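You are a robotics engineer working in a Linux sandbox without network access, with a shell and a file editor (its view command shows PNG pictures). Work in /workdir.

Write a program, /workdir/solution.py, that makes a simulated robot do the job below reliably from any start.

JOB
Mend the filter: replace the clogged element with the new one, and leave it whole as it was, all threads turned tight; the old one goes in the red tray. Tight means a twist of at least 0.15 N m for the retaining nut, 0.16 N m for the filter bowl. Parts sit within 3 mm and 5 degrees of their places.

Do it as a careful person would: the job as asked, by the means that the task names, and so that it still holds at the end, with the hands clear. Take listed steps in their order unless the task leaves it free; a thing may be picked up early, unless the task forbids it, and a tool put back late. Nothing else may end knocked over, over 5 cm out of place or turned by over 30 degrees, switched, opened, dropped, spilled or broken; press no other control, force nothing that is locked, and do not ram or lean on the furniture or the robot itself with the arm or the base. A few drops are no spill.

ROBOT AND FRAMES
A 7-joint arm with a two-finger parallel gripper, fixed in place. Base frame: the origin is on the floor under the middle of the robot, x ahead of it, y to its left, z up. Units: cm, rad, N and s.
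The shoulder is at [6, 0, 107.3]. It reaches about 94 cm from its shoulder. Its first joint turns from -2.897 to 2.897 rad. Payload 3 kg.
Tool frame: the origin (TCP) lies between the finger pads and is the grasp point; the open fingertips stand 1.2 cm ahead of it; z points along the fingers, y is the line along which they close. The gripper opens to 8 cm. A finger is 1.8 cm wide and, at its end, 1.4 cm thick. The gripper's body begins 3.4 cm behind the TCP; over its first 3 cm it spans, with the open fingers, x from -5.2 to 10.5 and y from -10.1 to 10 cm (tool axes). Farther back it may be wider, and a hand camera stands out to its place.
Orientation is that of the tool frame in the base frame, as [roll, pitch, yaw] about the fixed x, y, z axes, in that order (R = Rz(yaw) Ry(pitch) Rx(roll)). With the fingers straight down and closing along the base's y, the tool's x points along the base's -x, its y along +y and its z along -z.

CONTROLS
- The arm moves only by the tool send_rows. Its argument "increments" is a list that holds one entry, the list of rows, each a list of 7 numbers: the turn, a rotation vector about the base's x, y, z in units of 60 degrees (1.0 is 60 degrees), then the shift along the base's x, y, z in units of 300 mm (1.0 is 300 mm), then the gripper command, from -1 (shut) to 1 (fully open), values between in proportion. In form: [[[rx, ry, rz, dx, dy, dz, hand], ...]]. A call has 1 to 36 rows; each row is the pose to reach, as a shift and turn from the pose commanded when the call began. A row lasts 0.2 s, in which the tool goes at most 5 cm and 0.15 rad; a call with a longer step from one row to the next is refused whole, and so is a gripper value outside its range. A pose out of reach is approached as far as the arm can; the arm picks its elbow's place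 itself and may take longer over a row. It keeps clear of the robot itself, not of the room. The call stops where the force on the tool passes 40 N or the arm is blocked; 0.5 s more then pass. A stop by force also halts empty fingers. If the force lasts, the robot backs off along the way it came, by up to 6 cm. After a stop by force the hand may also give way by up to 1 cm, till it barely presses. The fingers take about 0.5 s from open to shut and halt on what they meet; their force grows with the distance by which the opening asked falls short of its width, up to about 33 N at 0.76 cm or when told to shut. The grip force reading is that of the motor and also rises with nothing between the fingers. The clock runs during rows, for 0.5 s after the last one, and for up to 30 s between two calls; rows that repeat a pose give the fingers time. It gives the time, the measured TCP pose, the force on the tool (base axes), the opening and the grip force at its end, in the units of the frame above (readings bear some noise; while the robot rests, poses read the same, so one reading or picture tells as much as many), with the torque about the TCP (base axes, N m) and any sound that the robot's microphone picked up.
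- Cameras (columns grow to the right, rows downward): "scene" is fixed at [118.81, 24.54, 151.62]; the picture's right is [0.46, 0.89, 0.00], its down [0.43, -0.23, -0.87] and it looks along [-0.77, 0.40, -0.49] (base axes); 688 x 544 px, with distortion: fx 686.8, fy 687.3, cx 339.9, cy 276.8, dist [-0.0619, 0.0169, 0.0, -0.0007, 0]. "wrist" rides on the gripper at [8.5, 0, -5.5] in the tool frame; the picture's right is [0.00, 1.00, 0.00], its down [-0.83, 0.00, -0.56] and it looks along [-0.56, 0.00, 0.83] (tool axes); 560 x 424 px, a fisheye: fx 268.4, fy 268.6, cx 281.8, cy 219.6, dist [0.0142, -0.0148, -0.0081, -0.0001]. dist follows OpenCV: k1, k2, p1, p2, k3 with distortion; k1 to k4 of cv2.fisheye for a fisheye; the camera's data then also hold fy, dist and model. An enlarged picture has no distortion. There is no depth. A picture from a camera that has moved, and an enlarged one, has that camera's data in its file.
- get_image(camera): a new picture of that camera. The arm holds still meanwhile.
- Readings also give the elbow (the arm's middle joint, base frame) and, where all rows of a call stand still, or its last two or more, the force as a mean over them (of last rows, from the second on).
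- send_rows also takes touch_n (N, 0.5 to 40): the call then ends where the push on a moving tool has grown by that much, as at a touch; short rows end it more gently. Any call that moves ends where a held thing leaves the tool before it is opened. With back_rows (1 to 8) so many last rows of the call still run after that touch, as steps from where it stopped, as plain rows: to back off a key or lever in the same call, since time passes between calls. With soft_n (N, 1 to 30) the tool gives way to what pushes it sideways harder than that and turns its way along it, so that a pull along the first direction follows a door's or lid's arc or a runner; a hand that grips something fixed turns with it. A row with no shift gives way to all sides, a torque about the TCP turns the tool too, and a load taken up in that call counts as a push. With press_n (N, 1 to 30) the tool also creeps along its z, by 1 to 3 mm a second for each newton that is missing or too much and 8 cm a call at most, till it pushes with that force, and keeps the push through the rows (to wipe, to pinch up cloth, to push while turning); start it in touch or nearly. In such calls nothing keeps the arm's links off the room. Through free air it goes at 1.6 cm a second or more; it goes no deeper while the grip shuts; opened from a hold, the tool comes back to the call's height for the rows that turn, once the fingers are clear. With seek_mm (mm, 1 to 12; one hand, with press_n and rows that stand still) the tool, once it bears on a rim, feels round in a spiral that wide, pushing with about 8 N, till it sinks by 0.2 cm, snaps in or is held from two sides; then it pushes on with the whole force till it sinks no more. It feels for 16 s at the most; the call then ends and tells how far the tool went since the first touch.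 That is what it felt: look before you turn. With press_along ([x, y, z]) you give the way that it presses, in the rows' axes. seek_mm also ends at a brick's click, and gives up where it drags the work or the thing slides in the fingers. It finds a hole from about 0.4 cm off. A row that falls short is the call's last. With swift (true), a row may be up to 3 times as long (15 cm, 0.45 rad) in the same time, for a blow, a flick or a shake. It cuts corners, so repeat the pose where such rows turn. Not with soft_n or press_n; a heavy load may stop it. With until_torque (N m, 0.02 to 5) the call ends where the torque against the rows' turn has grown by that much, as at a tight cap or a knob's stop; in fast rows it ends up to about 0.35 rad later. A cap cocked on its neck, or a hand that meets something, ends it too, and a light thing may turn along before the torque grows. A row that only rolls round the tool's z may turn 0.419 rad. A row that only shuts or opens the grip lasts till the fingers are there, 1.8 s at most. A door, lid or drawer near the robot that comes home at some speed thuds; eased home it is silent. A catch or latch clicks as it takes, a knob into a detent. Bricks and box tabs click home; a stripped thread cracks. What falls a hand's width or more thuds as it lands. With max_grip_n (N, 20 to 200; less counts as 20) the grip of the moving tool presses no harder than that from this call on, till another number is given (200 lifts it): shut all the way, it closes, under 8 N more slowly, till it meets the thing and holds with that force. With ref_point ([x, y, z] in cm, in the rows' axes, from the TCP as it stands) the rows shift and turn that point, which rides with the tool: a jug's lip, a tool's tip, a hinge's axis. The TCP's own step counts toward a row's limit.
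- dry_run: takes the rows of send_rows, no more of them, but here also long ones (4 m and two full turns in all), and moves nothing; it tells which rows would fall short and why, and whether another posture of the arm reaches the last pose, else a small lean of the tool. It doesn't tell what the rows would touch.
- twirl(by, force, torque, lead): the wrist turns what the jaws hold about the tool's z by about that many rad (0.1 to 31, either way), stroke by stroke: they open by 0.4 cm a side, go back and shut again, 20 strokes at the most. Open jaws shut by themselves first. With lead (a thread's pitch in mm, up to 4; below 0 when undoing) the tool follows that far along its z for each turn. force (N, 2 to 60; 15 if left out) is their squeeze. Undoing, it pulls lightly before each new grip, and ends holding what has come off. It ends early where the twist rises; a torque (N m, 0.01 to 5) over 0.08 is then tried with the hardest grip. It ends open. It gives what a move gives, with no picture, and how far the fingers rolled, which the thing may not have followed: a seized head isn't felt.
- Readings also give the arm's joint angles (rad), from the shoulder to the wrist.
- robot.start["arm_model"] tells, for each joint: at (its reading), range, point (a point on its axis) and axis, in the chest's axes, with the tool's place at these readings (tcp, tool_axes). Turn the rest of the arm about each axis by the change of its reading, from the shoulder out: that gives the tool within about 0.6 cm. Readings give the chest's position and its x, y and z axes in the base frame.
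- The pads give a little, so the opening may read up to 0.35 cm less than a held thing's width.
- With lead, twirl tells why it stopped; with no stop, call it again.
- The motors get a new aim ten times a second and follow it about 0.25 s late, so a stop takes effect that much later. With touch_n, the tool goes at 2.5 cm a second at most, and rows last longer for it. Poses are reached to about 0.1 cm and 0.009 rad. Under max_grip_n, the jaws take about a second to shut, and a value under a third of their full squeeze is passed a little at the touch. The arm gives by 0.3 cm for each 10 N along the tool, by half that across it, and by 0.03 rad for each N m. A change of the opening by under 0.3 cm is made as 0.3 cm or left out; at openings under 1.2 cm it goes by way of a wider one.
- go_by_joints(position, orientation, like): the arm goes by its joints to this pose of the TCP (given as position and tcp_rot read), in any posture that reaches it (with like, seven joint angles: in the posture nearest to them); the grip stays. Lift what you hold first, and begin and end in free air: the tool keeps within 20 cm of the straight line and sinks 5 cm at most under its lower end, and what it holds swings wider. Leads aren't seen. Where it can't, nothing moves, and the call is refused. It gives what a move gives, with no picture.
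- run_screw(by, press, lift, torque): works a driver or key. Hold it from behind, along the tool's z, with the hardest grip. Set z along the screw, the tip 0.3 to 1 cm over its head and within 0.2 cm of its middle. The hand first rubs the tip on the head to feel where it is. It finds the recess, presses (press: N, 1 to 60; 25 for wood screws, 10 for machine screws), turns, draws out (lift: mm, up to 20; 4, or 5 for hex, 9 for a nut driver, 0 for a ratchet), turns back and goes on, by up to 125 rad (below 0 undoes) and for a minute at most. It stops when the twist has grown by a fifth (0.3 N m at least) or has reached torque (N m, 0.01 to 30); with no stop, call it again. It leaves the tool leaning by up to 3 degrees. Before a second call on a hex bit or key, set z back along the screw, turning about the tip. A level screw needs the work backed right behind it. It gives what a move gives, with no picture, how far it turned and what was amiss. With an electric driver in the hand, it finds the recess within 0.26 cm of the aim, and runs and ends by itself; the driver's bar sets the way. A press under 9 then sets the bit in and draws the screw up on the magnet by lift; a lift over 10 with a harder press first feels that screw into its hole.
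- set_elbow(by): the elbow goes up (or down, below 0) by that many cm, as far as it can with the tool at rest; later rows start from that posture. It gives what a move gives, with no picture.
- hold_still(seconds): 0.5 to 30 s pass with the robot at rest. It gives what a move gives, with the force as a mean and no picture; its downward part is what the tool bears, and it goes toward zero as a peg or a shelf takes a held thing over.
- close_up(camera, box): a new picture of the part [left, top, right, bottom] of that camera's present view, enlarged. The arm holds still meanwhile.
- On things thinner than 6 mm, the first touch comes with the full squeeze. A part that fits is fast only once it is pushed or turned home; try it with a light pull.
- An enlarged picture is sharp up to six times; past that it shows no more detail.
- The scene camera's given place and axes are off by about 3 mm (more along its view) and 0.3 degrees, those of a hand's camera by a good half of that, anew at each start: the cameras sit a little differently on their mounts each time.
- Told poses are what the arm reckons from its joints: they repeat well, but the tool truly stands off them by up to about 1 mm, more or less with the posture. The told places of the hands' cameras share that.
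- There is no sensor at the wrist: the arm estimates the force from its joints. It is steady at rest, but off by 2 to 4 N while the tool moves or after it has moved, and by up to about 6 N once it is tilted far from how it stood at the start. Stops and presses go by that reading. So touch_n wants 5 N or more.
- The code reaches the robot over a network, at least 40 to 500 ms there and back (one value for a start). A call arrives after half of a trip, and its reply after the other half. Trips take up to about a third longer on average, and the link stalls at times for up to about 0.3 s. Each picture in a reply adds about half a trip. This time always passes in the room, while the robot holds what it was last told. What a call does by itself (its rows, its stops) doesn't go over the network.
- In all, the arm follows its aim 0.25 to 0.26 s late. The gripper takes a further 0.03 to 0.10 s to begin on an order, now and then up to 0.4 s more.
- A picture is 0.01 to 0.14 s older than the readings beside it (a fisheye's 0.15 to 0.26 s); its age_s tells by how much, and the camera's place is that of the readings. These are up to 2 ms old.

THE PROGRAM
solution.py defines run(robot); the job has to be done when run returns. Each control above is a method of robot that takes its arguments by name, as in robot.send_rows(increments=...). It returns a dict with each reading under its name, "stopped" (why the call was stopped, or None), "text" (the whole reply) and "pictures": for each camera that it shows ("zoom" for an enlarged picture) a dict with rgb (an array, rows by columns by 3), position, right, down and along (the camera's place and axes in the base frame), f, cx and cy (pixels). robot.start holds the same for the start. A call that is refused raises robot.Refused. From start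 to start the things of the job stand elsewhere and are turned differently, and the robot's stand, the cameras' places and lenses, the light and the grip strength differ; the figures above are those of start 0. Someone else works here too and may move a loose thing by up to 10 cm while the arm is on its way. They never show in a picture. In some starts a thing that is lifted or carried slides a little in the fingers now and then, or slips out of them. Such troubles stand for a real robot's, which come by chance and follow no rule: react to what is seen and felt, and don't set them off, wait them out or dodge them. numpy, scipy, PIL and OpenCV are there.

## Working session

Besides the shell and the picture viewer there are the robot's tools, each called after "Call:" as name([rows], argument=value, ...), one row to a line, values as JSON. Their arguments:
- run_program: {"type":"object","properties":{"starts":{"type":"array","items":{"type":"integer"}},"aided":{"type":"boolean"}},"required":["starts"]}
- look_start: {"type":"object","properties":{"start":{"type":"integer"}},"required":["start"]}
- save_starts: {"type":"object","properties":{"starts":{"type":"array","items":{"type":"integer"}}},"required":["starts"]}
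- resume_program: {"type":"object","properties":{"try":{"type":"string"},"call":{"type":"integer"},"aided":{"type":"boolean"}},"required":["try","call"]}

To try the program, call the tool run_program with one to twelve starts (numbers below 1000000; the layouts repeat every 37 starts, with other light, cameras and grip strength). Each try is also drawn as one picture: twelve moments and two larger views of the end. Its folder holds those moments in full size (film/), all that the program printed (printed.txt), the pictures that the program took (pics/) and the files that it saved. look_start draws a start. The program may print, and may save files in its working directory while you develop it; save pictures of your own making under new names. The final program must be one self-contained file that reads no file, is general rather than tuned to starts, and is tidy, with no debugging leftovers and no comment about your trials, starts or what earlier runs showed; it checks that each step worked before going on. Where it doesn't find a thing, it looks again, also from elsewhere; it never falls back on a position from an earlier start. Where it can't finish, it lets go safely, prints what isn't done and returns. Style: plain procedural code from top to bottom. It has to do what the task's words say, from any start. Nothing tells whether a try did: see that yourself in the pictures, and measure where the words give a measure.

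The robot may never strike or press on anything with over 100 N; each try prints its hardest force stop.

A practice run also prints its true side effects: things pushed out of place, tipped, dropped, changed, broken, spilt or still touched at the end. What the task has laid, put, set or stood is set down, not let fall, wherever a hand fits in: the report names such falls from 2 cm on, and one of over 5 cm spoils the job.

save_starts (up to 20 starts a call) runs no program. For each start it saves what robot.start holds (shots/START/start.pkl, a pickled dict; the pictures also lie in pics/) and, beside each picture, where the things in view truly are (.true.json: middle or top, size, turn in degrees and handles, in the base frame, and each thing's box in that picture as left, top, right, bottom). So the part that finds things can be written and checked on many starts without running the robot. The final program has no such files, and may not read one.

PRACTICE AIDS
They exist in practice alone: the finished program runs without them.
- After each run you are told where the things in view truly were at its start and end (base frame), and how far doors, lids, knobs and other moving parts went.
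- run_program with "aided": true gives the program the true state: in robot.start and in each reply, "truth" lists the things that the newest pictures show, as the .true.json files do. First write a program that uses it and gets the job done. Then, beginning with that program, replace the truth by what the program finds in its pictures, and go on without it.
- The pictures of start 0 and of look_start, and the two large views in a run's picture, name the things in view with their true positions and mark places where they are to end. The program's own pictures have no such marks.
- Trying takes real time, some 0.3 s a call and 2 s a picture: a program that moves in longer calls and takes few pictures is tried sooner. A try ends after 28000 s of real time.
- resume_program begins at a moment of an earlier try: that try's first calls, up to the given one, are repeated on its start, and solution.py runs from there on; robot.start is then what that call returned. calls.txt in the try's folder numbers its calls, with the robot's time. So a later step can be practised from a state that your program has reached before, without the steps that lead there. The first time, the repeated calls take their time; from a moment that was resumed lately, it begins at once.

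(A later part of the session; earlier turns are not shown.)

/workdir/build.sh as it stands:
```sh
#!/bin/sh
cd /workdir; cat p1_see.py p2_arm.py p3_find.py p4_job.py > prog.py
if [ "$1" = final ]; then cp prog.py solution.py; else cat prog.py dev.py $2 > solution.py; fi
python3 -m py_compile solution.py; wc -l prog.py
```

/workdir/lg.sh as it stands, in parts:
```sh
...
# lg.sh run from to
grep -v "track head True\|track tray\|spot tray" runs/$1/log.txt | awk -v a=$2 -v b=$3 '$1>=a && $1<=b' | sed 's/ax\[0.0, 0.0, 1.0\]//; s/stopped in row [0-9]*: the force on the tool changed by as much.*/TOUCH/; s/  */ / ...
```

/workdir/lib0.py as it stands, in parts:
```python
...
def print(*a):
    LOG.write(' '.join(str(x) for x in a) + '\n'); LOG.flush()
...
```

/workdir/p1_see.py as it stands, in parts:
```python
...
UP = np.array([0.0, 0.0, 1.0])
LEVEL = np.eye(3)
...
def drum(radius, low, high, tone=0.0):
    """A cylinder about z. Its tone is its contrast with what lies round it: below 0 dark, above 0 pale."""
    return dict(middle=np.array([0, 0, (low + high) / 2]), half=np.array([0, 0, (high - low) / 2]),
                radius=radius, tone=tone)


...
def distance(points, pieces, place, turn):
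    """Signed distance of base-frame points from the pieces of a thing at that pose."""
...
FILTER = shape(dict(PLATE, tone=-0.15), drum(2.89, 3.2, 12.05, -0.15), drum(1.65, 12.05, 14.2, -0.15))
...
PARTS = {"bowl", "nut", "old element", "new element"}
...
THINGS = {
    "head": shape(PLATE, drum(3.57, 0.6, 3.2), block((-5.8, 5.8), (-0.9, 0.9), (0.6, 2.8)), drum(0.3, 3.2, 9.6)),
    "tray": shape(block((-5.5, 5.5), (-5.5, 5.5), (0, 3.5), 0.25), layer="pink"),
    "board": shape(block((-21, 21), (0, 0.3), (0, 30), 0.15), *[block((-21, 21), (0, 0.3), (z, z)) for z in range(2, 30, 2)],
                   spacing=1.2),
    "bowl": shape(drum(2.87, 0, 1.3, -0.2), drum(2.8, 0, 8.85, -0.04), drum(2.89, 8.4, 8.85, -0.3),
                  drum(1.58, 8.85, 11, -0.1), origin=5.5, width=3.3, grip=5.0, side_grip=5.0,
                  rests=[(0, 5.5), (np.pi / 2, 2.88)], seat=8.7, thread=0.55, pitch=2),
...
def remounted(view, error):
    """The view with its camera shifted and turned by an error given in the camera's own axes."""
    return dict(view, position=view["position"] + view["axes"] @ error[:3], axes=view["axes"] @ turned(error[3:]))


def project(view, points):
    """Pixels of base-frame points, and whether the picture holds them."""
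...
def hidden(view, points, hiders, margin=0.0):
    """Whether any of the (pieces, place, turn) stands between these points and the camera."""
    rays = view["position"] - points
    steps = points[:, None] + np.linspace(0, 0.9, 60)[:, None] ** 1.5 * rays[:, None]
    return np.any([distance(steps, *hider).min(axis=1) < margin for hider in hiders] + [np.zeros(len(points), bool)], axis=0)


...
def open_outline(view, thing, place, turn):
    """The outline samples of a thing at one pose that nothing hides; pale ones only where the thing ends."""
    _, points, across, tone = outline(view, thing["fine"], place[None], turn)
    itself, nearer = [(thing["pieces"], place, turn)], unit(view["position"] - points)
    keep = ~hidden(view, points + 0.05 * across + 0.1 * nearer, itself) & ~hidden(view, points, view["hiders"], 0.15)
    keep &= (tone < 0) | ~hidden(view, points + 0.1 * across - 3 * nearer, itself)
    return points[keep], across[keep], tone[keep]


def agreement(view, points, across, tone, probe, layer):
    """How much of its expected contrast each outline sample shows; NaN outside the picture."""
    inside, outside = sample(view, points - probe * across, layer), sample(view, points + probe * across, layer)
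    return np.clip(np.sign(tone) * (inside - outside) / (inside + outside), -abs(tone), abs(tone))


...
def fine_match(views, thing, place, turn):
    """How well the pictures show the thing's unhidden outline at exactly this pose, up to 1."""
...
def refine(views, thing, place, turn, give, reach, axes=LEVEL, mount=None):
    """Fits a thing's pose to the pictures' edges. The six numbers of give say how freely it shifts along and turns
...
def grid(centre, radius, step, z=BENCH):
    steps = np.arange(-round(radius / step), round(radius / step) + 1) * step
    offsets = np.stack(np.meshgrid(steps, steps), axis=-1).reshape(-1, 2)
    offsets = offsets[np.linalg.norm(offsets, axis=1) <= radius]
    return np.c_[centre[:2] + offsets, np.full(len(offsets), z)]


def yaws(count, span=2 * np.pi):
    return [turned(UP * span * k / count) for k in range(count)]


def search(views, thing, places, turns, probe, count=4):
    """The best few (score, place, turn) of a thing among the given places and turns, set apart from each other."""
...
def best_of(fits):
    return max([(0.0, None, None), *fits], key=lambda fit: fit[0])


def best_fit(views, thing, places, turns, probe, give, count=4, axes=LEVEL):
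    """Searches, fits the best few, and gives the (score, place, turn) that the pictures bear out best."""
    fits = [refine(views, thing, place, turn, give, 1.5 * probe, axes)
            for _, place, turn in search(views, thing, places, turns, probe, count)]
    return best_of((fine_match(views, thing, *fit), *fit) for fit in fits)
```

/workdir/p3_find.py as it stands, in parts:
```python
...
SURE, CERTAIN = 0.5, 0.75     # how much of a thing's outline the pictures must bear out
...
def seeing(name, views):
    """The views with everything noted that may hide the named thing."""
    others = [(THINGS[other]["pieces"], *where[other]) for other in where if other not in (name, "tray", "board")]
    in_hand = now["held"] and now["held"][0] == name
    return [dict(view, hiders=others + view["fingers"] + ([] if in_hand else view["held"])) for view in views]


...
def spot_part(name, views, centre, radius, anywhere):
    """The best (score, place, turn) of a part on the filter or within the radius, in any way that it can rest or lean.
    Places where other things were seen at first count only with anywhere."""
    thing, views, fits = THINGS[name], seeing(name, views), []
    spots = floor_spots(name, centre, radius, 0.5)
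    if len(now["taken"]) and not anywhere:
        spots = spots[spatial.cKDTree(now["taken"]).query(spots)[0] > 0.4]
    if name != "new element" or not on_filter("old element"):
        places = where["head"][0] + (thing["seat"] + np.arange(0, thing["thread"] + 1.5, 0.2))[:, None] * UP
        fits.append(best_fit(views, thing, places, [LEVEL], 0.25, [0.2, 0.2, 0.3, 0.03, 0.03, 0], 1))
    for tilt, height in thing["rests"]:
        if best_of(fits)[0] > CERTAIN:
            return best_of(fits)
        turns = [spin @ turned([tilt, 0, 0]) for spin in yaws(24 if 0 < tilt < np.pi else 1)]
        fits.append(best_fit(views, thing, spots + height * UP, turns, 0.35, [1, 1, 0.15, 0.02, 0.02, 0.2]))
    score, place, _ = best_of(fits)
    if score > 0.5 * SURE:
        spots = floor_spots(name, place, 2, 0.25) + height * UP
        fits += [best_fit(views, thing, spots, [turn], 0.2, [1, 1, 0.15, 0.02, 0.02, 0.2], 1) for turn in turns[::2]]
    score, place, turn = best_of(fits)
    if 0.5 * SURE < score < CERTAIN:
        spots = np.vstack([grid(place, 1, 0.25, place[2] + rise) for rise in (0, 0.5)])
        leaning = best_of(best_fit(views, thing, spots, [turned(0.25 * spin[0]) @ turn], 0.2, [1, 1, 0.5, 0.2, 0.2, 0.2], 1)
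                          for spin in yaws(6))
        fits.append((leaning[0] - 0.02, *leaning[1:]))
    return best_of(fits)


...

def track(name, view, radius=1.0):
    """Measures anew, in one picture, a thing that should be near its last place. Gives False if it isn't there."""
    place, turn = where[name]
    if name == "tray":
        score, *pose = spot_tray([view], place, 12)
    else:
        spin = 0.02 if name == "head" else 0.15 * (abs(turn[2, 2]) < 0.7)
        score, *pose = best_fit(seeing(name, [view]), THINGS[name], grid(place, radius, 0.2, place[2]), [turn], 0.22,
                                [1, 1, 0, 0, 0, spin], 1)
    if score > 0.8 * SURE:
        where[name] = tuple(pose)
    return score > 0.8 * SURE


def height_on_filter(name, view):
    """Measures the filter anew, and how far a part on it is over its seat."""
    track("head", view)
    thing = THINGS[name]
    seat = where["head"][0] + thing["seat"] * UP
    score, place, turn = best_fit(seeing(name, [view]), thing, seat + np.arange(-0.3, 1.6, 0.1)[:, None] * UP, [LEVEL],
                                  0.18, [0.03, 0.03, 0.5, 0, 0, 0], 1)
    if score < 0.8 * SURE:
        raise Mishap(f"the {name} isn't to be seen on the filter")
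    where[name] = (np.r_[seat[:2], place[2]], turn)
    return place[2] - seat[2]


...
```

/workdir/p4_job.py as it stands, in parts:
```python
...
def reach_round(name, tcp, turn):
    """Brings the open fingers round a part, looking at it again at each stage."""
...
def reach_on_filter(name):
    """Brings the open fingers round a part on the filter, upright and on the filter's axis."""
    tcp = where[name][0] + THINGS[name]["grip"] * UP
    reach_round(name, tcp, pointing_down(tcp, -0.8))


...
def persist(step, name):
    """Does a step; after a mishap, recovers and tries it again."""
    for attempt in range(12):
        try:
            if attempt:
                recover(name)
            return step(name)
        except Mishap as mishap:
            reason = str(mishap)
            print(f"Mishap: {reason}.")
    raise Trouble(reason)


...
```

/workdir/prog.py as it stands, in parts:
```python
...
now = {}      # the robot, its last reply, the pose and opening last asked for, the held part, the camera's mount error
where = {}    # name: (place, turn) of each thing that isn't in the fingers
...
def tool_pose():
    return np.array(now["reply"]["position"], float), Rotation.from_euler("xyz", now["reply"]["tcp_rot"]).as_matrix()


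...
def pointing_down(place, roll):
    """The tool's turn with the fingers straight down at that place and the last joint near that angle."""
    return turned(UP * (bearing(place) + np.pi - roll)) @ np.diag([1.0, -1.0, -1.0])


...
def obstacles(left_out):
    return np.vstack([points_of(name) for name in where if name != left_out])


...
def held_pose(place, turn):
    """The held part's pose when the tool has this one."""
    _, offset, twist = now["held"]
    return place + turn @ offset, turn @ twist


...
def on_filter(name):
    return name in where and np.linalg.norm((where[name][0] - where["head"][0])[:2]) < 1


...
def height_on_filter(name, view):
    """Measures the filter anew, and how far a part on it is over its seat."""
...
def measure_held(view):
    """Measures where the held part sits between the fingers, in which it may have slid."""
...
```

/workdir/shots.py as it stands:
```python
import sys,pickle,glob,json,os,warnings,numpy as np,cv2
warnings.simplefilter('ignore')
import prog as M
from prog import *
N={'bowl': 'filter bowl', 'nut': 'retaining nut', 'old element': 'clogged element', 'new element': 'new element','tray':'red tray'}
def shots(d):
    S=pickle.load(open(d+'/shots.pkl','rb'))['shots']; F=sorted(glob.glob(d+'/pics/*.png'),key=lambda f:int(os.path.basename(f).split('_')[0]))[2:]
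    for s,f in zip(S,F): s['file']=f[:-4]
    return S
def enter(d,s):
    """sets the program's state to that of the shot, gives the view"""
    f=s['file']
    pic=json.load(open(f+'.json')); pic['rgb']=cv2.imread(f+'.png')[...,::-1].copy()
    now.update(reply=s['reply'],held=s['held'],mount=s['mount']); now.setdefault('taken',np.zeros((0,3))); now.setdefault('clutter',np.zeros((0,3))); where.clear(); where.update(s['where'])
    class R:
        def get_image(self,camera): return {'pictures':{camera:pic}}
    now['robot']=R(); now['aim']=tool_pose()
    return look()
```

View /workdir/v/a.png

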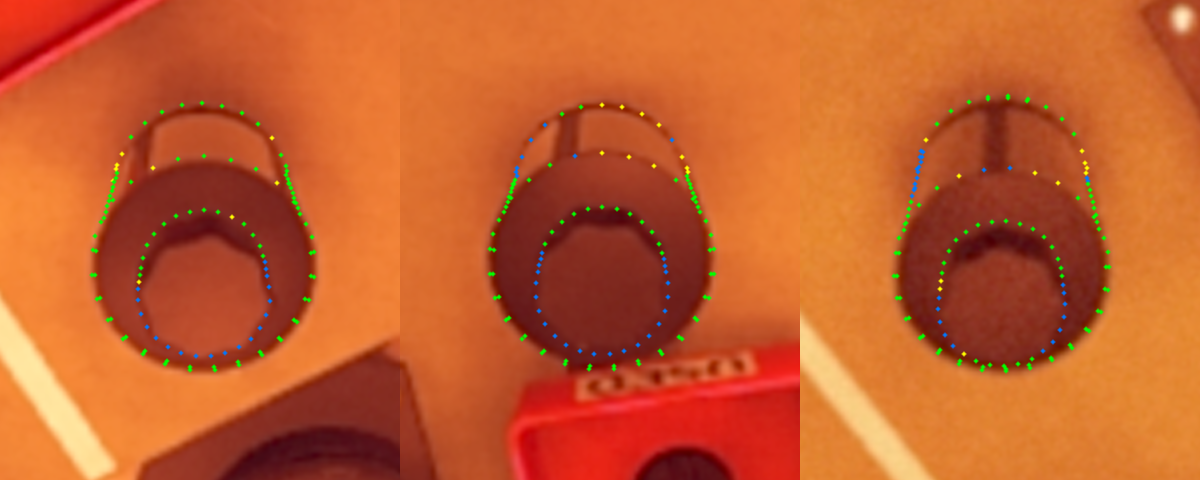

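```bash
cd /workdir && python3 - <<'EOF'
def sub(f,a,b):
    s=open(f).read(); assert s.count(a)==1,(f,a,s.count(a)); open(f,'w').write(s.replace(a,b))
sub('p1_see.py','''    """The outline samples of a thing at one pose that nothing hides; pale ones only where the thing ends."""
''','''    """The outline samples of a thing at one pose that nothing hides, and that have no piece of like tone behind them."""
''')
sub('p1_see.py','''    keep &= (tone < 0) | ~hidden(view, points + 0.1 * across - 3 * nearer, itself)
''','''    for sign in np.unique(np.sign(tone)):
        alike = [piece for piece in thing["pieces"] if sign * piece["tone"] >= 0.1]
        keep &= (sign * tone < 0) | ~hidden(view, points + 0.1 * across - 3 * nearer, [(alike, place, turn)])
''')
sub('p1_see.py','drum(1.58, 8.85, 11, -0.1)','drum(1.58, 8.85, 11, -0.2)')
sub('p3_find.py','''        spin = 0.02 if name == "head" else 0.15 * (abs(turn[2, 2]) < 0.7)
        score, *pose = best_fit(seeing(name, [view]), THINGS[name], grid(place, radius, 0.2, place[2]), [turn], 0.22,
                                [1, 1, 0, 0, 0, spin], 1)
''','''        views, give = seeing(name, [view]), [1, 1, 0, 0, 0, 0.02 if name == "head" else 0.15 * (abs(turn[2, 2]) < 0.7)]
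        score, *pose = best_of(best_fit(views, THINGS[name], grid(place, radius, 0.2, place[2]), [turn], 0.22, give, 1)
                               for radius in ([0] if name == "head" else [0, 1]))
''')
sub('p3_find.py','def track(name, view, radius=1.0):','def track(name, view):')
sub('p3_find.py','''    if 0.5 * SURE < score < CERTAIN:
''','''    if 0.5 * SURE < score < CERTAIN and distance(obstacles(name), thing["pieces"], place, turn).min() < 1:
''')
EOF
./build.sh; sed -i "s/^models=.*/models={'cur':THINGS['bowl'],'k.1':mk(-0.04,-0.2,-0.3,-0.1,1.58),'k.3':mk(-0.04,-0.2,-0.3,-0.3,1.6)}/" /tmp/b.py /tmp/b2.py; python3 /tmp/b.py > /tmp/o1 & python3 /tmp/b2.py cur > /tmp/o2; wait; cat /tmp/o1 /tmp/o2
```

```text
1089 prog.py
111
cur 0 30 score [0.56 0.61 0.7  0.74] err [0.09 0.14 0.21] dz [-0.21 -0.08  0.02  0.18  0.26]
cur 1 81 score [0.61 0.78 0.83 0.88] err [0.06 0.11 0.15] dz [-0.13 -0.08 -0.03  0.05  0.1 ]
k.1 0 30 score [0.59 0.63 0.67 0.74] err [0.09 0.15 0.21] dz [-0.21 -0.08  0.04  0.18  0.26]
k.1 1 81 score [0.65 0.76 0.81 0.87] err [0.06 0.11 0.16] dz [-0.13 -0.08 -0.02  0.06  0.11]
k.3 0 30 score [0.51 0.6  0.69 0.75] err [0.09 0.14 0.21] dz [-0.19 -0.09  0.01  0.18  0.27]
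k.3 1 81 score [0.58 0.79 0.84 0.88] err [0.06 0.11 0.16] dz [-0.15 -0.09 -0.03  0.04  0.09]
cur 025_start8 0.8 [15.79 57.98 79.53] [-0.  0.  1.] ([15.8, 58.1, 79.5], 0) 3
cur 025_start8 0.78 [15.79 57.99 79.49] [0.   0.01 1.  ] ([15.8, 58.1, 79.5], 0) 2
cur 025_start9 0.71 [44.65 64.26 79.52] [-0. -0.  1.] ([44.8, 64.3, 79.5], 0) 26
cur 025_start11 0.39 [15.83 73.33 76.65] [-0.97  0.06  0.21] ([29.7, 68.0, 82.7], 0) 27
cur 025_start11 0.31 [24.55 67.4  77.4 ] [ 0.95 -0.08  0.31] ([29.7, 68.0, 82.7], 0) 18
cur 021_start0 0.78 [47.58 65.75 79.44] [0. 0. 1.] ([47.6, 65.7, 79.5], 0) 1
cur 021_start20 0.92 [57.68 62.07 76.77] [ 0.58  0.81 -0.01] ([57.6, 62.1, 76.9], 90) 15
cur 021_start27 0.97 [39.47 65.65 76.79] [-0.47 -0.88  0.  ] ([39.5, 65.6, 76.9], 90) 16
cur 021_start6 0.35 [ 1.92 81.11 77.29] [ 0.02  1.   -0.01] ([-50.2, 14.3, 2.9], 90) 18
```

```bash
cd /workdir && cat > reg.py <<'EOF'
import sys,time,collections
from shots import *
last=[0]
_bo=M.best_of
def bo(f):
    r=_bo(f); last[0]=r[0]; return r
M.best_of=bo
res=collections.defaultdict(list)
for d in sys.argv[1:]:
    S=[s for s in shots(d) if s['camera']=='wrist']
    tr=next(s['truth']['filter bowl']['centre'] for s in S if 'filter bowl' in s['truth']); axis=np.r_[tr[:2],74]
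    views=seeing('head',[enter(d,s) for s in S[:4]]); mount=np.zeros(6)
    _,p,R=search(views,FILTER,grid(axis+[1.2,.7,0],22,0.5),yaws(18,np.pi),0.4,1)[0]
    p,R=refine(views,FILTER,p,R,[1,1,0,0,0,0.1],0.6,mount=mount)
    res['FILTER'].append((fine_match([remounted(v,mount) for v in views],FILTER,p,R),np.linalg.norm(p-axis),0,d))
    for s in S[8::2]:
        if 'head' not in s['where']: continue
        v=enter(d,s); tcp=tool_pose()[0]; tag='%s@%.1f'%(d[5:],s['reply']['time_s'])
        if np.linalg.norm((tcp-axis)[:2])<3:
            track('head',v); res['head'].append((last[0],np.linalg.norm((where['head'][0]-axis)[:2]),0,tag))
        if s['held']:
            n=s['held'][0]; t=s['truth'].get(N[n])
            if t:
                measure_held(v); e=held_pose(*tool_pose())[0]-t['centre']; res['held '+n].append((last[0],np.linalg.norm(e[:2]),e[2],tag))
            continue
        for n in PARTS&where.keys():
            t=s['truth'].get(N[n])
            if not t or np.linalg.norm(where[n][0]-t['centre'])>1.2 or np.linalg.norm((tcp-where[n][0])[:2])>3.5 or tcp[2]>97: continue
            if on_filter(n):
                if any(on_filter(o) and THINGS[o]['seat']+THINGS[o]['origin']>THINGS[n]['seat']+THINGS[n]['origin'] for o in PARTS): continue
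                try: height_on_filter(n,v)
                except Mishap: pass
                k='on '+n
            else: track(n,v); k='loose '+n
            e=where[n][0]-t['centre']; res[k].append((last[0],np.linalg.norm(e[:2]),e[2],tag))
for k,r in sorted(res.items()):
    a=np.array([x[:3] for x in r]); print('%-18s'%k,len(r),'score',np.percentile(a[:,0],[0,10,50]).round(2),'xy',np.percentile(a[:,1],[50,90,100]).round(2),'dz',np.percentile(a[:,2],[0,50,100]).round(2),r[a[:,0].argmin()][3],r[a[:,1].argmax()][3])
EOF
python3 reg.py runs/025_start{2,8,9,10,11} > /tmp/o1 & python3 reg.py runs/025_start{12,13,14} runs/018_start{5,22} > /tmp/o2; wait; cat /tmp/o1; echo; cat /tmp/o2
```

```text
FILTER             5 score [0.92 0.92 0.93] xy [0.08 0.11 0.12] dz [0. 0. 0.] runs/025_start9 runs/025_start9
head               139 score [0.34 0.75 0.83] xy [0.06 0.1  1.12] dz [0. 0. 0.] 025_start11@80.1 025_start11@80.1
held bowl          9 score [0.61 0.8  0.92] xy [0.05 0.15 0.37] dz [-0.13 -0.1   0.03] 025_start8@899.2 025_start8@899.2
held new element   6 score [0.71 0.72 0.82] xy [0.09 0.12 0.13] dz [-0.04  0.01  0.11] 025_start9@496.4 025_start10@513.9
held nut           8 score [0.68 0.72 0.81] xy [0.04 0.1  0.14] dz [-0.1   0.01  0.07] 025_start2@446.5 025_start9@527.6
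held old element   4 score [0.51 0.57 0.84] xy [0.06 0.09 0.1 ] dz [-0.09  0.02  0.37] 025_start2@492.4 025_start9@450.6
loose bowl         12 score [0.45 0.58 0.75] xy [0.09 0.38 0.57] dz [0.01 0.02 0.33] 025_start8@839.5 025_start8@881.7
loose new element  8 score [0.74 0.81 0.84] xy [0.07 0.1  0.1 ] dz [0.01 0.05 0.09] 025_start8@488.2 025_start9@473.7
loose nut          9 score [0.93 0.96 0.98] xy [0.06 0.11 0.12] dz [-0.01  0.01  0.01] 025_start2@576.0 025_start9@508.0
loose old element  4 score [0.68 0.69 0.78] xy [0.08 0.09 0.09] dz [0.   0.01 0.01] 025_start8@479.9 025_start9@461.2
on bowl            46 score [0.78 0.84 0.89] xy [0.06 0.09 0.11] dz [-0.1  -0.03  0.03] 025_start8@1041.4 025_start2@954.0
on new element     2 score [0.76 0.77 0.81] xy [0.07 0.08 0.09] dz [-0.05 -0.04 -0.03] 025_start8@521.8 025_start8@521.8
on nut             64 score [0.47 0.71 0.91] xy [0.06 0.09 0.16] dz [-0.09 -0.02  0.08] 025_start9@549.5 025_start9@203.1
on old element     8 score [0.92 0.93 0.95] xy [0.07 0.08 0.08] dz [-0.09 -0.06 -0.02] 025_start10@461.3 025_start9@434.2

FILTER             5 score [0.92 0.92 0.93] xy [0.05 0.12 0.15] dz [0. 0. 0.] runs/025_start13 runs/025_start14
head               152 score [0.63 0.74 0.82] xy [0.07 0.14 0.2 ] dz [0. 0. 0.] 025_start13@546.7 025_start14@504.1
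held bowl          10 score [0.82 0.85 0.89] xy [0.08 0.12 0.14] dz [-0.08 -0.03  0.01] 018_start22@407.0 025_start14@791.1
held new element   7 score [0.71 0.72 0.83] xy [0.05 0.11 0.13] dz [-0.12  0.01  0.08] 025_start14@504.1 025_start14@504.1
held nut           12 score [0.43 0.5  0.84] xy [0.07 0.12 0.15] dz [-0.04  0.04  0.11] 025_start14@419.1 025_start14@541.8
held old element   5 score [0.51 0.7  0.98] xy [0.09 0.13 0.13] dz [-0.03 -0.    0.39] 025_start13@493.1 018_start22@655.9
loose bowl         10 score [0.62 0.71 0.79] xy [0.09 0.13 0.15] dz [0.   0.01 0.01] 018_start5@675.5 025_start14@777.1
loose new element  10 score [0.72 0.73 0.81] xy [0.05 0.1  0.13] dz [0.02 0.05 0.07] 018_start22@682.6 025_start14@481.6
loose nut          10 score [0.93 0.93 0.98] xy [0.07 0.11 0.16] dz [0.01 0.01 0.02] 018_start22@728.3 025_start12@510.8
loose old element  5 score [0.66 0.72 0.86] xy [0.08 0.13 0.14] dz [0.   0.01 0.01] 025_start13@506.6 025_start12@450.9
on bowl            52 score [0.61 0.76 0.84] xy [0.06 0.14 0.15] dz [-0.07  0.    0.09] 018_start5@778.1 025_start14@801.3
on new element     3 score [0.68 0.7  0.76] xy [0.07 0.08 0.08] dz [-0.02 -0.01  0.04] 018_start22@710.8 018_start5@448.9
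on nut             68 score [0.49 0.67 0.95] xy [0.06 0.14 0.15] dz [-0.07  0.01  0.09] 025_start14@744.4 025_start14@712.4
on old element     10 score [0.83 0.86 0.96] xy [0.1  0.15 0.15] dz [-0.07 -0.02  0.01] 018_start5@382.3 018_start5@382.3
```

```bash
cd /workdir && cat > ov.py <<'EOF'
import sys,time
from shots import *
out=[]
for a in sys.argv[1:]:
    d,r=a.split('@'); t,name=r.split(':'); name=name.replace('_',' '); d='runs/'+d
    s=[s for s in shots(d) if s['reply']['time_s']<float(t)+0.06 and s['camera']=='wrist'][-1]
    v=enter(d,s); c=np.array(s['truth'][N[name]]['centre'])
    R=held_pose(*tool_pose())[1] if now['held'] and now['held'][0]==name else where[name][1] if name in where else LEVEL
    Z=5 if name=='nut' else 3; im=cv2.resize((255*(v['rgb']/255)**0.7).astype(np.uint8),None,fx=Z,fy=Z,interpolation=cv2.INTER_CUBIC)
    vv=seeing(name,[v])[0]
    P,n,tn=open_outline(vv,THINGS[name],c,R); a=agreement(vv,P,n,tn,0.13,'tone')/abs(tn)
    U,W,ok=project(v,P)
    for x,y,k in zip(U[ok],W[ok],a[ok]): cv2.circle(im,(int((x+.5)*Z),int((y+.5)*Z)),2,(0,255,0) if k>0.6 else (255,255,0) if k>0.2 else (0,120,255),-1)
    print(name,round(fine_match([vv],THINGS[name],c,R),2),len(P))
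    u,w,_=project(v,c[None]); out.append(cv2.getRectSubPix(im,(400,400),(int(u[0]*Z),int(w[0]*Z))))
cv2.imwrite('v/a.png',np.hstack(out)[...,::-1])
EOF
python3 ov.py 025_start9@549.5:nut 025_start14@744.4:nut 025_start14@419.1:nut
```

```text
nut 0.47 64
nut 0.44 51
nut 0.42 48
```

View /workdir/v/a.png

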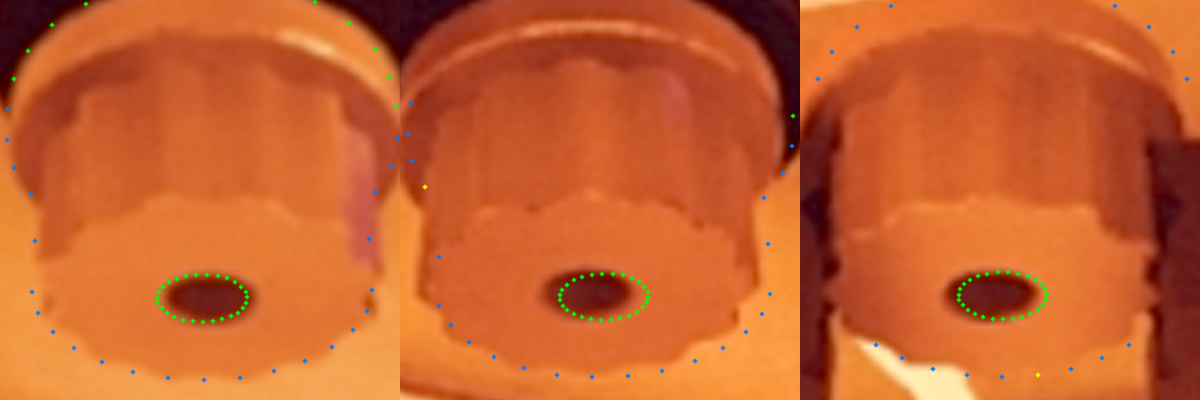

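```bash
cd /workdir && python3 - <<'EOF'
def sub(f,a,b):
    s=open(f).read(); assert s.count(a)==1,(f,a,s.count(a)); open(f,'w').write(s.replace(a,b))
sub('p3_find.py','''    if score < 0.8 * SURE:
        raise Mishap''','''    if score < 0.6 * SURE:
        raise Mishap''')
sub('p4_job.py','''    """Brings the open fingers round a part on the filter, upright and on the filter's axis."""
    tcp = where[name][0] + THINGS[name]["grip"] * UP
    reach_round(name, tcp, pointing_down(tcp, -0.8))
''','''    """Brings the open fingers round a part on the filter, upright and on its axis, from another side at each attempt."""
    tcp = where[name][0] + THINGS[name]["grip"] * UP
    reach_round(name, tcp, pointing_down(tcp, (-0.8, 0.3, -1.9)[now["attempt"] % 3]))
''')
sub('p4_job.py','''    for attempt in range(12):
        try:
            if attempt:
''','''    for now["attempt"] in range(12):
        try:
            if now["attempt"]:
''')
EOF
./build.sh
```

```text
1089 prog.py
```

Call:
run_program(starts=[11,15,16,21,24,25,26,27], aided=true)

```text
start 11: the program ran to its end; ended at 988 s after 350 calls; force stops 0; side effects: none; picture: runs/026_start11/film.png
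truly, at the start (base frame, cm): new element middle [40.8, 73.7, 76.6], turned 137.0 degrees; retaining nut middle [29.7, 68.0, 83.3], turned 0.0 degrees; filter bowl middle [29.7, 68.0, 82.7], turned 0.0 degrees; clogged element middle [29.7, 68.0, 79.8], turned 0.0 degrees; red tray top [14.7, 70.0, 74.4], turned -180.0 degrees; lens clip middle [-6.5, 57.0, 74.9], turned 0.0 degrees; lens clip middle [-0.5, 57.0, 74.9], turned 0.0 degrees; long scan lens middle [-1.5, 64.5, 75.3], turned 0.0 degrees
truly, at the end (base frame, cm): new element middle [29.7, 68.0, 79.8], turned 137.0 degrees; retaining nut middle [29.7, 68.0, 83.3], turned -6.0 degrees; filter bowl middle [29.7, 68.0, 82.7], turned 23.0 degrees; clogged element middle [14.7, 70.0, 77.0], turned 15.0 degrees; red tray top [14.7, 70.0, 74.4], turned -180.0 degrees; waste tray middle [14.7, 70.0, 75.7], turned 0.0 degrees; lens clip middle [-0.5, 57.0, 74.9], turned 0.0 degrees; long scan lens middle [-1.5, 64.5, 75.3], turned 0.0 degrees; clamp ring middle [4.0, 72.0, 74.4], turned -180.0 degrees; lens clip middle [-6.5, 57.0, 74.9], turned 0.0 degrees; rotor nut middle [4.0, 80.0, 74.8], turned 0.0 degrees; polygon mirror middle [-4.5, 72.0, 74.6], turned 0.0 degrees; beam sensor middle [-4.5, 80.0, 75.5], turned 0.0 degrees; leaflet middle [26.6, 98.9, 87.3], turned -15.0 degrees
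truly, parts that move: air supply lever turns from 0 (shut) to 90 (open) degrees: 0 at the start, 0 to 0 on the way, 0 at the end
The filter is mended: new element in, nut and bowl tight, old element in the tray.

start 15: the program ran to its end; ended at 981 s after 346 calls; force stops 0; side effects: none; picture: runs/026_start15/film.png
truly, at the start (base frame, cm): new element middle [40.3, 65.4, 76.6], turned 74.0 degrees; retaining nut middle [29.7, 68.0, 83.3], turned 0.0 degrees; filter bowl middle [29.7, 68.0, 82.7], turned 0.0 degrees; clogged element middle [29.7, 68.0, 79.8], turned 0.0 degrees; red tray top [14.7, 70.0, 74.4], turned 180.0 degrees
truly, at the end (base frame, cm): new element middle [29.8, 68.0, 79.8], turned 74.0 degrees; retaining nut middle [29.7, 68.0, 83.3], turned -42.0 degrees; filter bowl middle [29.7, 68.0, 82.7], turned 29.0 degrees; clogged element middle [14.8, 70.1, 77.0], turned 135.0 degrees; red tray top [14.7, 70.0, 74.4], turned 180.0 degrees; waste tray middle [14.7, 70.0, 75.7], turned 0.0 degrees; lens clip middle [-0.5, 57.0, 74.9], turned 0.0 degrees; long scan lens middle [-1.5, 64.5, 75.3], turned 0.0 degrees; clamp ring middle [4.0, 72.0, 74.4], turned 180.0 degrees; lens clip middle [-6.5, 57.0, 74.9], turned 0.0 degrees; rotor nut middle [4.0, 80.0, 74.8], turned 0.0 degrees; polygon mirror middle [-4.5, 72.0, 74.6], turned 0.0 degrees; beam sensor middle [-4.5, 80.0, 75.5], turned 0.0 degrees; leaflet middle [29.2, 97.7, 87.3], turned -8.0 degrees
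truly, parts that move: air supply lever turns from 0 (shut) to 90 (open) degrees: 0 at the start, 0 to 0 on the way, 0 at the end
The filter is mended: new element in, nut and bowl tight, old element in the tray.

start 16: the program ran to its end; ended at 990 s after 349 calls; force stops 0; side effects: none; picture: runs/026_start16/film.png
truly, at the start (base frame, cm): new element middle [75.4, 19.4, 76.6], turned -41.0 degrees; retaining nut middle [68.0, 30.3, 83.3], turned -90.0 degrees; filter bowl middle [68.0, 30.3, 82.7], turned -90.0 degrees; clogged element middle [68.0, 30.3, 79.8], turned -90.0 degrees; red tray top [70.0, 45.3, 74.4], turned 90.0 degrees
truly, at the end (base frame, cm): new element middle [68.0, 30.4, 79.8], turned -102.0 degrees; retaining nut middle [68.0, 30.3, 83.3], turned -176.0 degrees; filter bowl middle [68.0, 30.3, 82.7], turned -51.0 degrees; clogged element middle [70.0, 45.3, 77.0], turned -90.0 degrees; red tray top [70.0, 45.3, 74.4], turned 90.0 degrees; waste tray middle [70.0, 45.3, 75.7], turned -90.0 degrees; lens clip middle [57.0, 60.5, 74.9], turned -90.0 degrees; clamp ring middle [72.0, 56.0, 74.4], turned 90.0 degrees; long scan lens middle [64.5, 61.5, 75.3], turned -90.0 degrees; lens clip middle [57.0, 66.5, 74.9], turned -90.0 degrees; rotor nut middle [80.0, 56.0, 74.8], turned -90.0 degrees; polygon mirror middle [72.0, 64.5, 74.6], turned -90.0 degrees
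truly, parts that move: air supply lever turns from 0 (shut) to 90 (open) degrees: 0 at the start, 0 to 0 on the way, 0 at the end
The filter is mended: new element in, nut and bowl tight, old element in the tray.

start 21: the program ran to its end; ended at 974 s after 370 calls; force stops 0; side effects: none; picture: runs/026_start21/film.png
truly, at the start (base frame, cm): new element middle [13.2, 79.3, 76.6], turned -147.0 degrees; retaining nut middle [14.7, 68.0, 83.3], turned 0.0 degrees; filter bowl middle [14.7, 68.0, 82.7], turned 0.0 degrees; clogged element middle [14.7, 68.0, 79.8], turned 0.0 degrees; red tray top [-0.3, 70.0, 74.4], turned 180.0 degrees; hose plug middle [50.7, 57.5, 74.7], turned -88.0 degrees
truly, at the end (base frame, cm): new element middle [14.7, 68.0, 79.8], turned -166.0 degrees; retaining nut middle [14.7, 68.0, 83.3], turned 7.0 degrees; filter bowl middle [14.7, 68.0, 82.7], turned 27.0 degrees; clogged element middle [-0.6, 70.2, 77.0], turned 0.0 degrees; red tray top [-0.3, 70.0, 74.4], turned 180.0 degrees; waste tray middle [-0.3, 70.0, 75.7], turned 0.0 degrees; lens clip middle [-15.5, 57.0, 74.9], turned 0.0 degrees; clamp ring middle [-11.0, 72.0, 74.4], turned 180.0 degrees; long scan lens middle [-16.5, 64.5, 75.3], turned 0.0 degrees; rotor nut middle [-11.0, 80.0, 74.8], turned 0.0 degrees; lens clip middle [-21.5, 57.0, 74.9], turned 0.0 degrees; polygon mirror middle [-19.5, 72.0, 74.6], turned 0.0 degrees; beam sensor middle [-19.5, 80.0, 75.5], turned 0.0 degrees; leaflet middle [1.1, 95.7, 87.3], turned -1.0 degrees
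truly, parts that move: air supply lever turns from 0 (shut) to 90 (open) degrees: 0 at the start, 0 to 0 on the way, 0 at the end
Mishap: the new element isn't where it was.
The filter is mended: new element in, nut and bowl tight, old element in the tray.

start 24: the program ran to its end; ended at 1176 s after 615 calls; force stops 0; side effects: none; picture: runs/026_start24/film.png
truly, at the start (base frame, cm): new element middle [76.3, 14.8, 76.6], turned 126.0 degrees; retaining nut middle [63.0, 25.3, 83.3], turned -90.0 degrees; filter bowl middle [63.0, 25.3, 82.7], turned -90.0 degrees; clogged element middle [63.0, 25.3, 79.8], turned -90.0 degrees; red tray top [65.0, 40.3, 74.4], turned 90.0 degrees; lens clip middle [52.0, 55.5, 74.9], turned -90.0 degrees; waste tray middle [65.0, 40.3, 75.7], turned -90.0 degrees
truly, at the end (base frame, cm): new element middle [62.9, 25.3, 79.8], turned 125.0 degrees; retaining nut middle [73.8, 29.6, 74.9], turned 150.0 degrees; filter bowl middle [62.9, 9.3, 79.5], turned -49.0 degrees; clogged element middle [65.0, 40.4, 77.0], turned -90.0 degrees; red tray top [65.0, 40.3, 74.4], turned 90.0 degrees; waste tray middle [65.0, 40.3, 75.7], turned -90.0 degrees; air supply lever middle [74.0, -6.2, 81.7], turned to 0.0 degrees (shut 0.0, open 90.0); hose plug middle [64.2, -8.3, 74.7], turned -178.0 degrees; hose plug middle [56.4, -8.3, 74.7], turned -178.0 degrees; leaflet middle [98.7, 33.6, 87.3], turned -97.0 degrees; hose plug middle [68.1, -10.7, 74.7], turned -178.0 degrees; hose plug middle [60.3, -10.7, 74.7], turned -178.0 degrees; clamp ring middle [67.0, 51.0, 74.4], turned 90.0 degrees; rotor nut middle [75.0, 51.0, 74.8], turned -90.0 degrees; hose plug middle [52.5, -10.7, 74.7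], turned -178.0 degrees
truly, parts that move: air supply lever turns from 0 (shut) to 90 (open) degrees: 0 at the start, 0 to 0 on the way, 0 at the end
Mishap: the bowl slipped out of the fingers.
Mishap: the nut slipped out of the fingers.
Mishap: the new element slipped out of the fingers.
Mishap: the new element slipped out of the fingers.
Mishap: the new element slipped out of the fingers.
Mishap: the new element slipped out of the fingers.
Mishap: the nut doesn't go onto the filter.
Mishap: the nut doesn't go onto the filter.
Mishap: the nut doesn't go onto the filter.
Mishap: the nut isn't where it was.
Mishap: the nut doesn't go onto the filter.
Mishap: the nut doesn't go onto the filter.
Mishap: the nut slipped out of the fingers.
Mishap: the nut doesn't go onto the filter.
Mishap: the nut doesn't go onto the filter.
Mishap: the nut slipped out of the fingers.
Mishap: the fingers missed the nut.
Mishap: the nut slipped out of the fingers.
Stopped, as the nut slipped out of the fingers. Not done: screw the nut tight; screw the bowl tight; check that the old element is still in the tray.

start 25: the program ran to its end; ended at 1033 s after 341 calls; force stops 0; side effects: none; picture: runs/026_start25/film.png
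truly, at the start (base frame, cm): new element middle [42.8, 75.5, 76.6], turned 70.0 degrees; retaining nut middle [24.7, 73.0, 83.3], turned 0.0 degrees; filter bowl middle [24.7, 73.0, 82.7], turned 0.0 degrees; clogged element middle [24.7, 73.0, 79.8], turned 0.0 degrees; red tray top [9.7, 75.0, 74.4], turned -180.0 degrees
truly, at the end (base frame, cm): new element middle [24.7, 73.0, 79.8], turned 10.0 degrees; retaining nut middle [24.7, 73.0, 83.3], turned -23.0 degrees; filter bowl middle [24.7, 73.0, 82.7], turned 10.0 degrees; clogged element middle [9.8, 75.1, 77.0], turned -1.0 degrees; red tray top [9.7, 75.0, 74.4], turned -180.0 degrees; waste tray middle [9.7, 75.0, 75.7], turned 0.0 degrees; lens clip middle [-5.5, 62.0, 74.9], turned 0.0 degrees; long scan lens middle [-6.5, 69.5, 75.3], turned 0.0 degrees; clamp ring middle [-1.0, 77.0, 74.4], turned -180.0 degrees; lens clip middle [-11.5, 62.0, 74.9], turned 0.0 degrees; polygon mirror middle [-9.5, 77.0, 74.6], turned 0.0 degrees; rotor nut middle [-1.0, 85.0, 74.8], turned 0.0 degrees; beam sensor middle [-9.5, 85.0, 75.5], turned 0.0 degrees
truly, parts that move: air supply lever turns from 0 (shut) to 90 (open) degrees: 0 at the start, 0 to 0 on the way, 0 at the end
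The filter is mended: new element in, nut and bowl tight, old element in the tray.

start 26: the program ran to its end; ended at 1113 s after 415 calls; force stops 2, the hardest at 40 N; side effects: none; picture: runs/026_start26/film.png
truly, at the start (base frame, cm): new element middle [45.3, 61.4, 76.6], turned 29.0 degrees; retaining nut middle [34.7, 73.0, 83.3], turned 0.0 degrees; filter bowl middle [34.7, 73.0, 82.7], turned 0.0 degrees; clogged element middle [34.7, 73.0, 79.8], turned 0.0 degrees; red tray top [19.7, 75.0, 74.4], turned 180.0 degrees
truly, at the end (base frame, cm): new element middle [34.8, 73.0, 79.8], turned 104.0 degrees; retaining nut middle [34.7, 73.0, 83.3], turned 18.0 degrees; filter bowl middle [34.7, 73.0, 82.7], turned 73.0 degrees; clogged element middle [19.8, 75.0, 77.0], turned 75.0 degrees; red tray top [19.7, 75.0, 74.4], turned 180.0 degrees; lens clip middle [4.5, 62.0, 74.9], turned 0.0 degrees; waste tray middle [19.7, 75.0, 75.7], turned 0.0 degrees; long scan lens middle [3.5, 69.5, 75.3], turned 0.0 degrees; lens clip middle [-1.5, 62.0, 74.9], turned 0.0 degrees; clamp ring middle [9.0, 77.0, 74.4], turned 180.0 degrees; polygon mirror middle [0.5, 77.0, 74.6], turned 0.0 degrees; rotor nut middle [9.0, 85.0, 74.8], turned 0.0 degrees; beam sensor middle [0.5, 85.0, 75.5], turned 0.0 degrees
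truly, parts that move: air supply lever turns from 0 (shut) to 90 (open) degrees: 0 at the start, 0 to 0 on the way, 0 at the end
Mishap: the hand met something.
Mishap: the hand met something.
Mishap: the bowl slipped out of the fingers.
The filter is mended: new element in, nut and bowl tight, old element in the tray.

start 27: the program ran to its end; ended at 986 s after 357 calls; force stops 0; side effects: none; picture: runs/026_start27/film.png
truly, at the start (base frame, cm): new element middle [16.7, 81.6, 76.6], turned -158.0 degrees; retaining nut middle [24.7, 68.0, 83.3], turned 0.0 degrees; filter bowl middle [24.7, 68.0, 82.7], turned 0.0 degrees; clogged element middle [24.7, 68.0, 79.8], turned 0.0 degrees; red tray top [9.7, 70.0, 74.4], turned -180.0 degrees; lens clip middle [-11.5, 57.0, 74.9], turned 0.0 degrees; lens clip middle [-5.5, 57.0, 74.9], turned 0.0 degrees
truly, at the end (base frame, cm): new element middle [24.7, 68.0, 79.8], turned -174.0 degrees; retaining nut middle [24.7, 68.0, 83.3], turned 15.0 degrees; filter bowl middle [24.7, 68.0, 82.7], turned 19.0 degrees; clogged element middle [9.7, 70.0, 77.0], turned 15.0 degrees; red tray top [9.7, 70.0, 74.4], turned 180.0 degrees; waste tray middle [9.7, 70.0, 75.7], turned 0.0 degrees; lens clip middle [-5.5, 57.0, 74.9], turned 0.0 degrees; long scan lens middle [-6.5, 64.5, 75.3], turned 0.0 degrees; clamp ring middle [-1.0, 72.0, 74.4], turned -180.0 degrees; rotor nut middle [-1.0, 80.0, 74.8], turned 0.0 degrees; lens clip middle [-11.5, 57.0, 74.9], turned 0.0 degrees; polygon mirror middle [-9.5, 72.0, 74.6], turned 0.0 degrees; beam sensor middle [-9.5, 80.0, 75.5], turned 0.0 degrees; leaflet middle [18.3, 97.2, 87.3], turned -2.0 degrees
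truly, parts that move: air supply lever turns from 0 (shut) to 90 (open) degrees: 0 at the start, 0 to 0 on the way, 0 at the end
The filter is mended: new element in, nut and bowl tight, old element in the tray.
```

```bash
cd /workdir; grep "hold None\|left the tool\|spot \(nut\|bowl\|new\|old\)\|held \|lower gap\|it sank\|felt\|seek\|gave up\|TOUCH\|as much as\|! reach_round\|! take_hold" runs/026_start24/log.txt | sed 's/ax\[0.0, 0.0, 1.0\]//; s/stopped in row [0-9]*: the force on the tool changed by as much.*/TOUCH/; s/stopped in row [0-9]*: the held thing left the tool; the commande/SLIP/; s/  */ /g; s/, /,/g; s/ q3 .* el [0-9]*//; s/\* send_rows//' | awk '$1<860' | cut -c1-200
```

```text
 44.8 spot new element (0.80 [76.18,14.83,76.63] ax[0.01,-0.01,1.0]) true [76.3,14.8,76.6] tilt 0 yaw 126.0
 147.1 hold None 3.28 41.90
 174.2 * twirl (62.92 25.30 88.80) op 3.31 F (0.90 -2.40 -1.40) T -0.02 it has come off its thread and is still held fingers rolled: -6.283 strokes: 3
 175.1 hold None 3.28 40.90
 182.3 held bowl ([-0.02,0.01,4.98] ax[0.0,0.0,-1.0]) score 0.90 ([62.93,9.47,90.43] ax[-0.0,-0.0,1.0]) true [62.9,9.5,90.4] tilt 0 yaw -54.0
 185.2  (63.03 9.32 92.20) op 0.00 F (0.70 -0.60 0.90) T 0.07 SLIP heard: thud
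 200.7 spot bowl (0.81 [62.95,9.35,79.46] ax[-0.0,0.0,1.0]) true [62.9,9.3,79.5] tilt 0 yaw -49.0
 413.5 * twirl (62.97 25.35 85.49) op 2.46 F (-0.50 -1.10 0.80) T 0.12 it has come off its thread and is still held fingers rolled: -9.425 strokes: 4
 414.5 hold None 2.46 40.80
 420.0 held nut ([0.03,0.01,1.02] ax[-0.0,0.01,-1.0]) score 0.83 ([76.97,26.36,86.66] ax[-0.01,-0.0,1.0]) true [77.0,26.4,86.6] tilt 0 yaw -29.0
 422.1  (76.99 26.42 84.19) op 0.00 F (-0.60 -1.40 -0.10) T 0.18 SLIP
 437.7 spot nut (0.89 [79.89,23.32,74.96] ax[0.0,-0.0,1.0]) true [79.9,23.3,74.9] tilt 180 yaw 115.0
 456.7 hold None 3.90 41.80
 461.7 held old element ([-0.21,0.03,1.76] ax[0.09,-0.0,-1.0]) score 0.99 ([64.99,40.46,88.24] ax[-0.0,0.0,1.0]) true [65.0,40.4,88.3] tilt 0 yaw -90.0
 471.9 lower gap -0.05
 495.3 hold None 3.86 41.30
 496.7  (76.29 14.82 85.48) op 0.00 F (0.70 -2.90 -1.10) T -0.10 SLIP
 511.3 spot new element (0.83 [76.4,14.21,76.57] ax[0.0,0.01,1.0]) true [76.4,14.2,76.6] tilt 0 yaw 129.0
 536.0 hold None 3.86 42.00
 538.2  (76.37 14.17 89.97) op 0.00 F (0.90 -1.60 -0.70) T -0.02 SLIP
 552.1 spot new element (0.79 [76.12,15.62,76.58] ) true [76.1,15.6,76.6] tilt 0 yaw 127.0
 573.1 hold None 3.86 42.10
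 574.4  (76.14 15.63 84.05) op 0.00 F (0.40 -1.30 -0.30) T -0.17 SLIP
 591.3 spot new element (0.81 [75.82,15.83,76.54] ax[0.01,-0.0,1.0]) true [75.8,15.8,76.6] tilt 0 yaw 127.0
 612.2 hold None 3.86 42.30
 614.7  (75.83 15.82 90.08) op 0.00 F (0.90 -1.10 -0.40) T -0.01 SLIP heard: thud
 631.2 spot new element (0.82 [76.32,17.25,76.55] ax[0.0,0.01,1.0]) true [76.3,17.2,76.6] tilt 0 yaw 125.0
 652.1 hold None 3.86 41.50
 657.4 held new element ([-0.2,-0.02,1.67] ax[0.08,0.0,-1.0]) score 0.85 ([62.97,25.35,88.39] ) true [62.9,25.3,88.4] tilt 0 yaw 125.0
 663.3 held new element ([-0.2,-0.01,1.74] ax[0.08,0.0,-1.0]) score 0.69 ([63.06,25.46,80.93] ax[-0.0,-0.0,1.0]) true [63.0,25.4,81.0] tilt 1 yaw 125.0
 667.4 lower gap -0.03
 688.8 hold None 3.00 42.30
 694.4 held nut ([0.0,0.04,0.94] ax[-0.0,0.0,-1.0]) score 0.76 ([62.96,25.48,86.62] ) true [63.1,25.5,86.5] tilt 180 yaw 123.0
 696.9 held nut ([-0.0,0.06,0.94] ax[-0.0,0.0,-1.0]) score 0.65 ([63.01,25.34,85.22] ) true [63.2,25.3,85.1] tilt 180 yaw 123.0
 700.8 lower gap 0.58
 705.2  (62.92 25.25 84.32) op 2.92 F (0.80 -1.20 1.00) T 0.05 stopped in row 5: it sank and bears again,or is held from t time_s: 705.2 | position: [62.92,25.25,84.32] | tcp_rot: [3.14,0.002,-2.88] |
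 705.2 held nut ([-0.01,0.06,0.95] ax[-0.0,0.0,-1.0]) score 0.65 ([62.92,25.31,83.37] ) true [63.1,25.3,83.3] tilt 180 yaw 123.0
 710.4 held nut ([0.0,0.05,0.96] ax[-0.0,0.0,-1.0]) score 0.77 ([79.02,16.39,86.56] ) true [79.1,16.4,86.5] tilt 180 yaw 123.0
 718.4 lower gap 0.06
 738.1 hold None 2.92 42.30
 743.9 held nut ([0.07,0.03,0.98] ax[-0.0,0.0,-1.0]) score 0.75 ([63.06,25.37,86.61] ax[-0.0,0.0,1.0]) true [63.1,25.4,86.6] tilt 180 yaw 138.0
 747.4 held nut ([0.06,0.04,1.01] ax[-0.0,0.0,-1.0]) score 0.68 ([63.0,25.38,85.22] ax[-0.0,0.0,1.0]) true [63.1,25.4,85.2] tilt 180 yaw 138.0
 750.0 lower gap 0.44
 753.0  (63.05 25.33 84.33) op 2.92 F (-0.60 -1.70 0.40) T 0.12 stopped in row 5: it sank and bears again,or is held from t time_s: 753.0 | position: [63.05,25.33,84.33] | tcp_rot: [-3.14,0.004,-2.621
 753.0 held nut ([0.07,0.04,0.97] ax[-0.0,0.0,-1.0]) score 0.70 ([62.97,25.33,83.36] ax[-0.0,0.0,1.0]) true [63.1,25.3,83.3] tilt 180 yaw 138.0
 758.4 held nut ([0.06,0.05,1.0] ax[-0.0,0.0,-1.0]) score 0.75 ([79.01,16.4,86.53] ) true [79.1,16.4,86.5] tilt 180 yaw 123.0
 766.5 lower gap 0.01
 786.5 hold None 2.96 42.20
 792.4 held nut ([0.01,0.02,1.02] ax[-0.0,0.0,-1.0]) score 0.68 ([63.03,25.37,86.54] ax[-0.0,-0.0,1.0]) true [63.1,25.4,86.5] tilt 180 yaw 139.0
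 793.9 held nut ([0.02,0.02,1.05] ax[-0.0,0.0,-1.0]) score 0.65 ([63.0,25.36,85.18] ax[-0.0,0.0,1.0]) true [63.0,25.4,85.2] tilt 180 yaw 139.0
 796.3 lower gap 0.38
 802.6  (62.93 25.22 84.33) op 2.96 F (0.40 -0.50 -0.30) T 0.08 stopped in row 5: it sank and bears again,or is held from t time_s: 802.6 | position: [62.93,25.22,84.33] | tcp_rot: [3.136,0.016,-2.615
 802.6 held nut ([0.03,0.04,0.96] ax[-0.0,0.0,-1.0]) score 0.77 ([62.9,25.25,83.37] ax[-0.01,-0.01,1.0]) true [63.0,25.3,83.3] tilt 180 yaw 139.0
 807.8 held nut ([0.03,0.04,1.0] ax[-0.0,0.0,-1.0]) score 0.77 ([79.02,16.37,86.57] ) true [79.1,16.3,86.5] tilt 180 yaw 123.0
 815.8 lower gap 0.05
 833.4 ! reach_round Mishap("the nut isn't where it was")
 850.5 spot nut (0.87 [79.09,16.44,74.95] ) true [79.1,16.4,74.9] tilt 180 yaw 123.0
```

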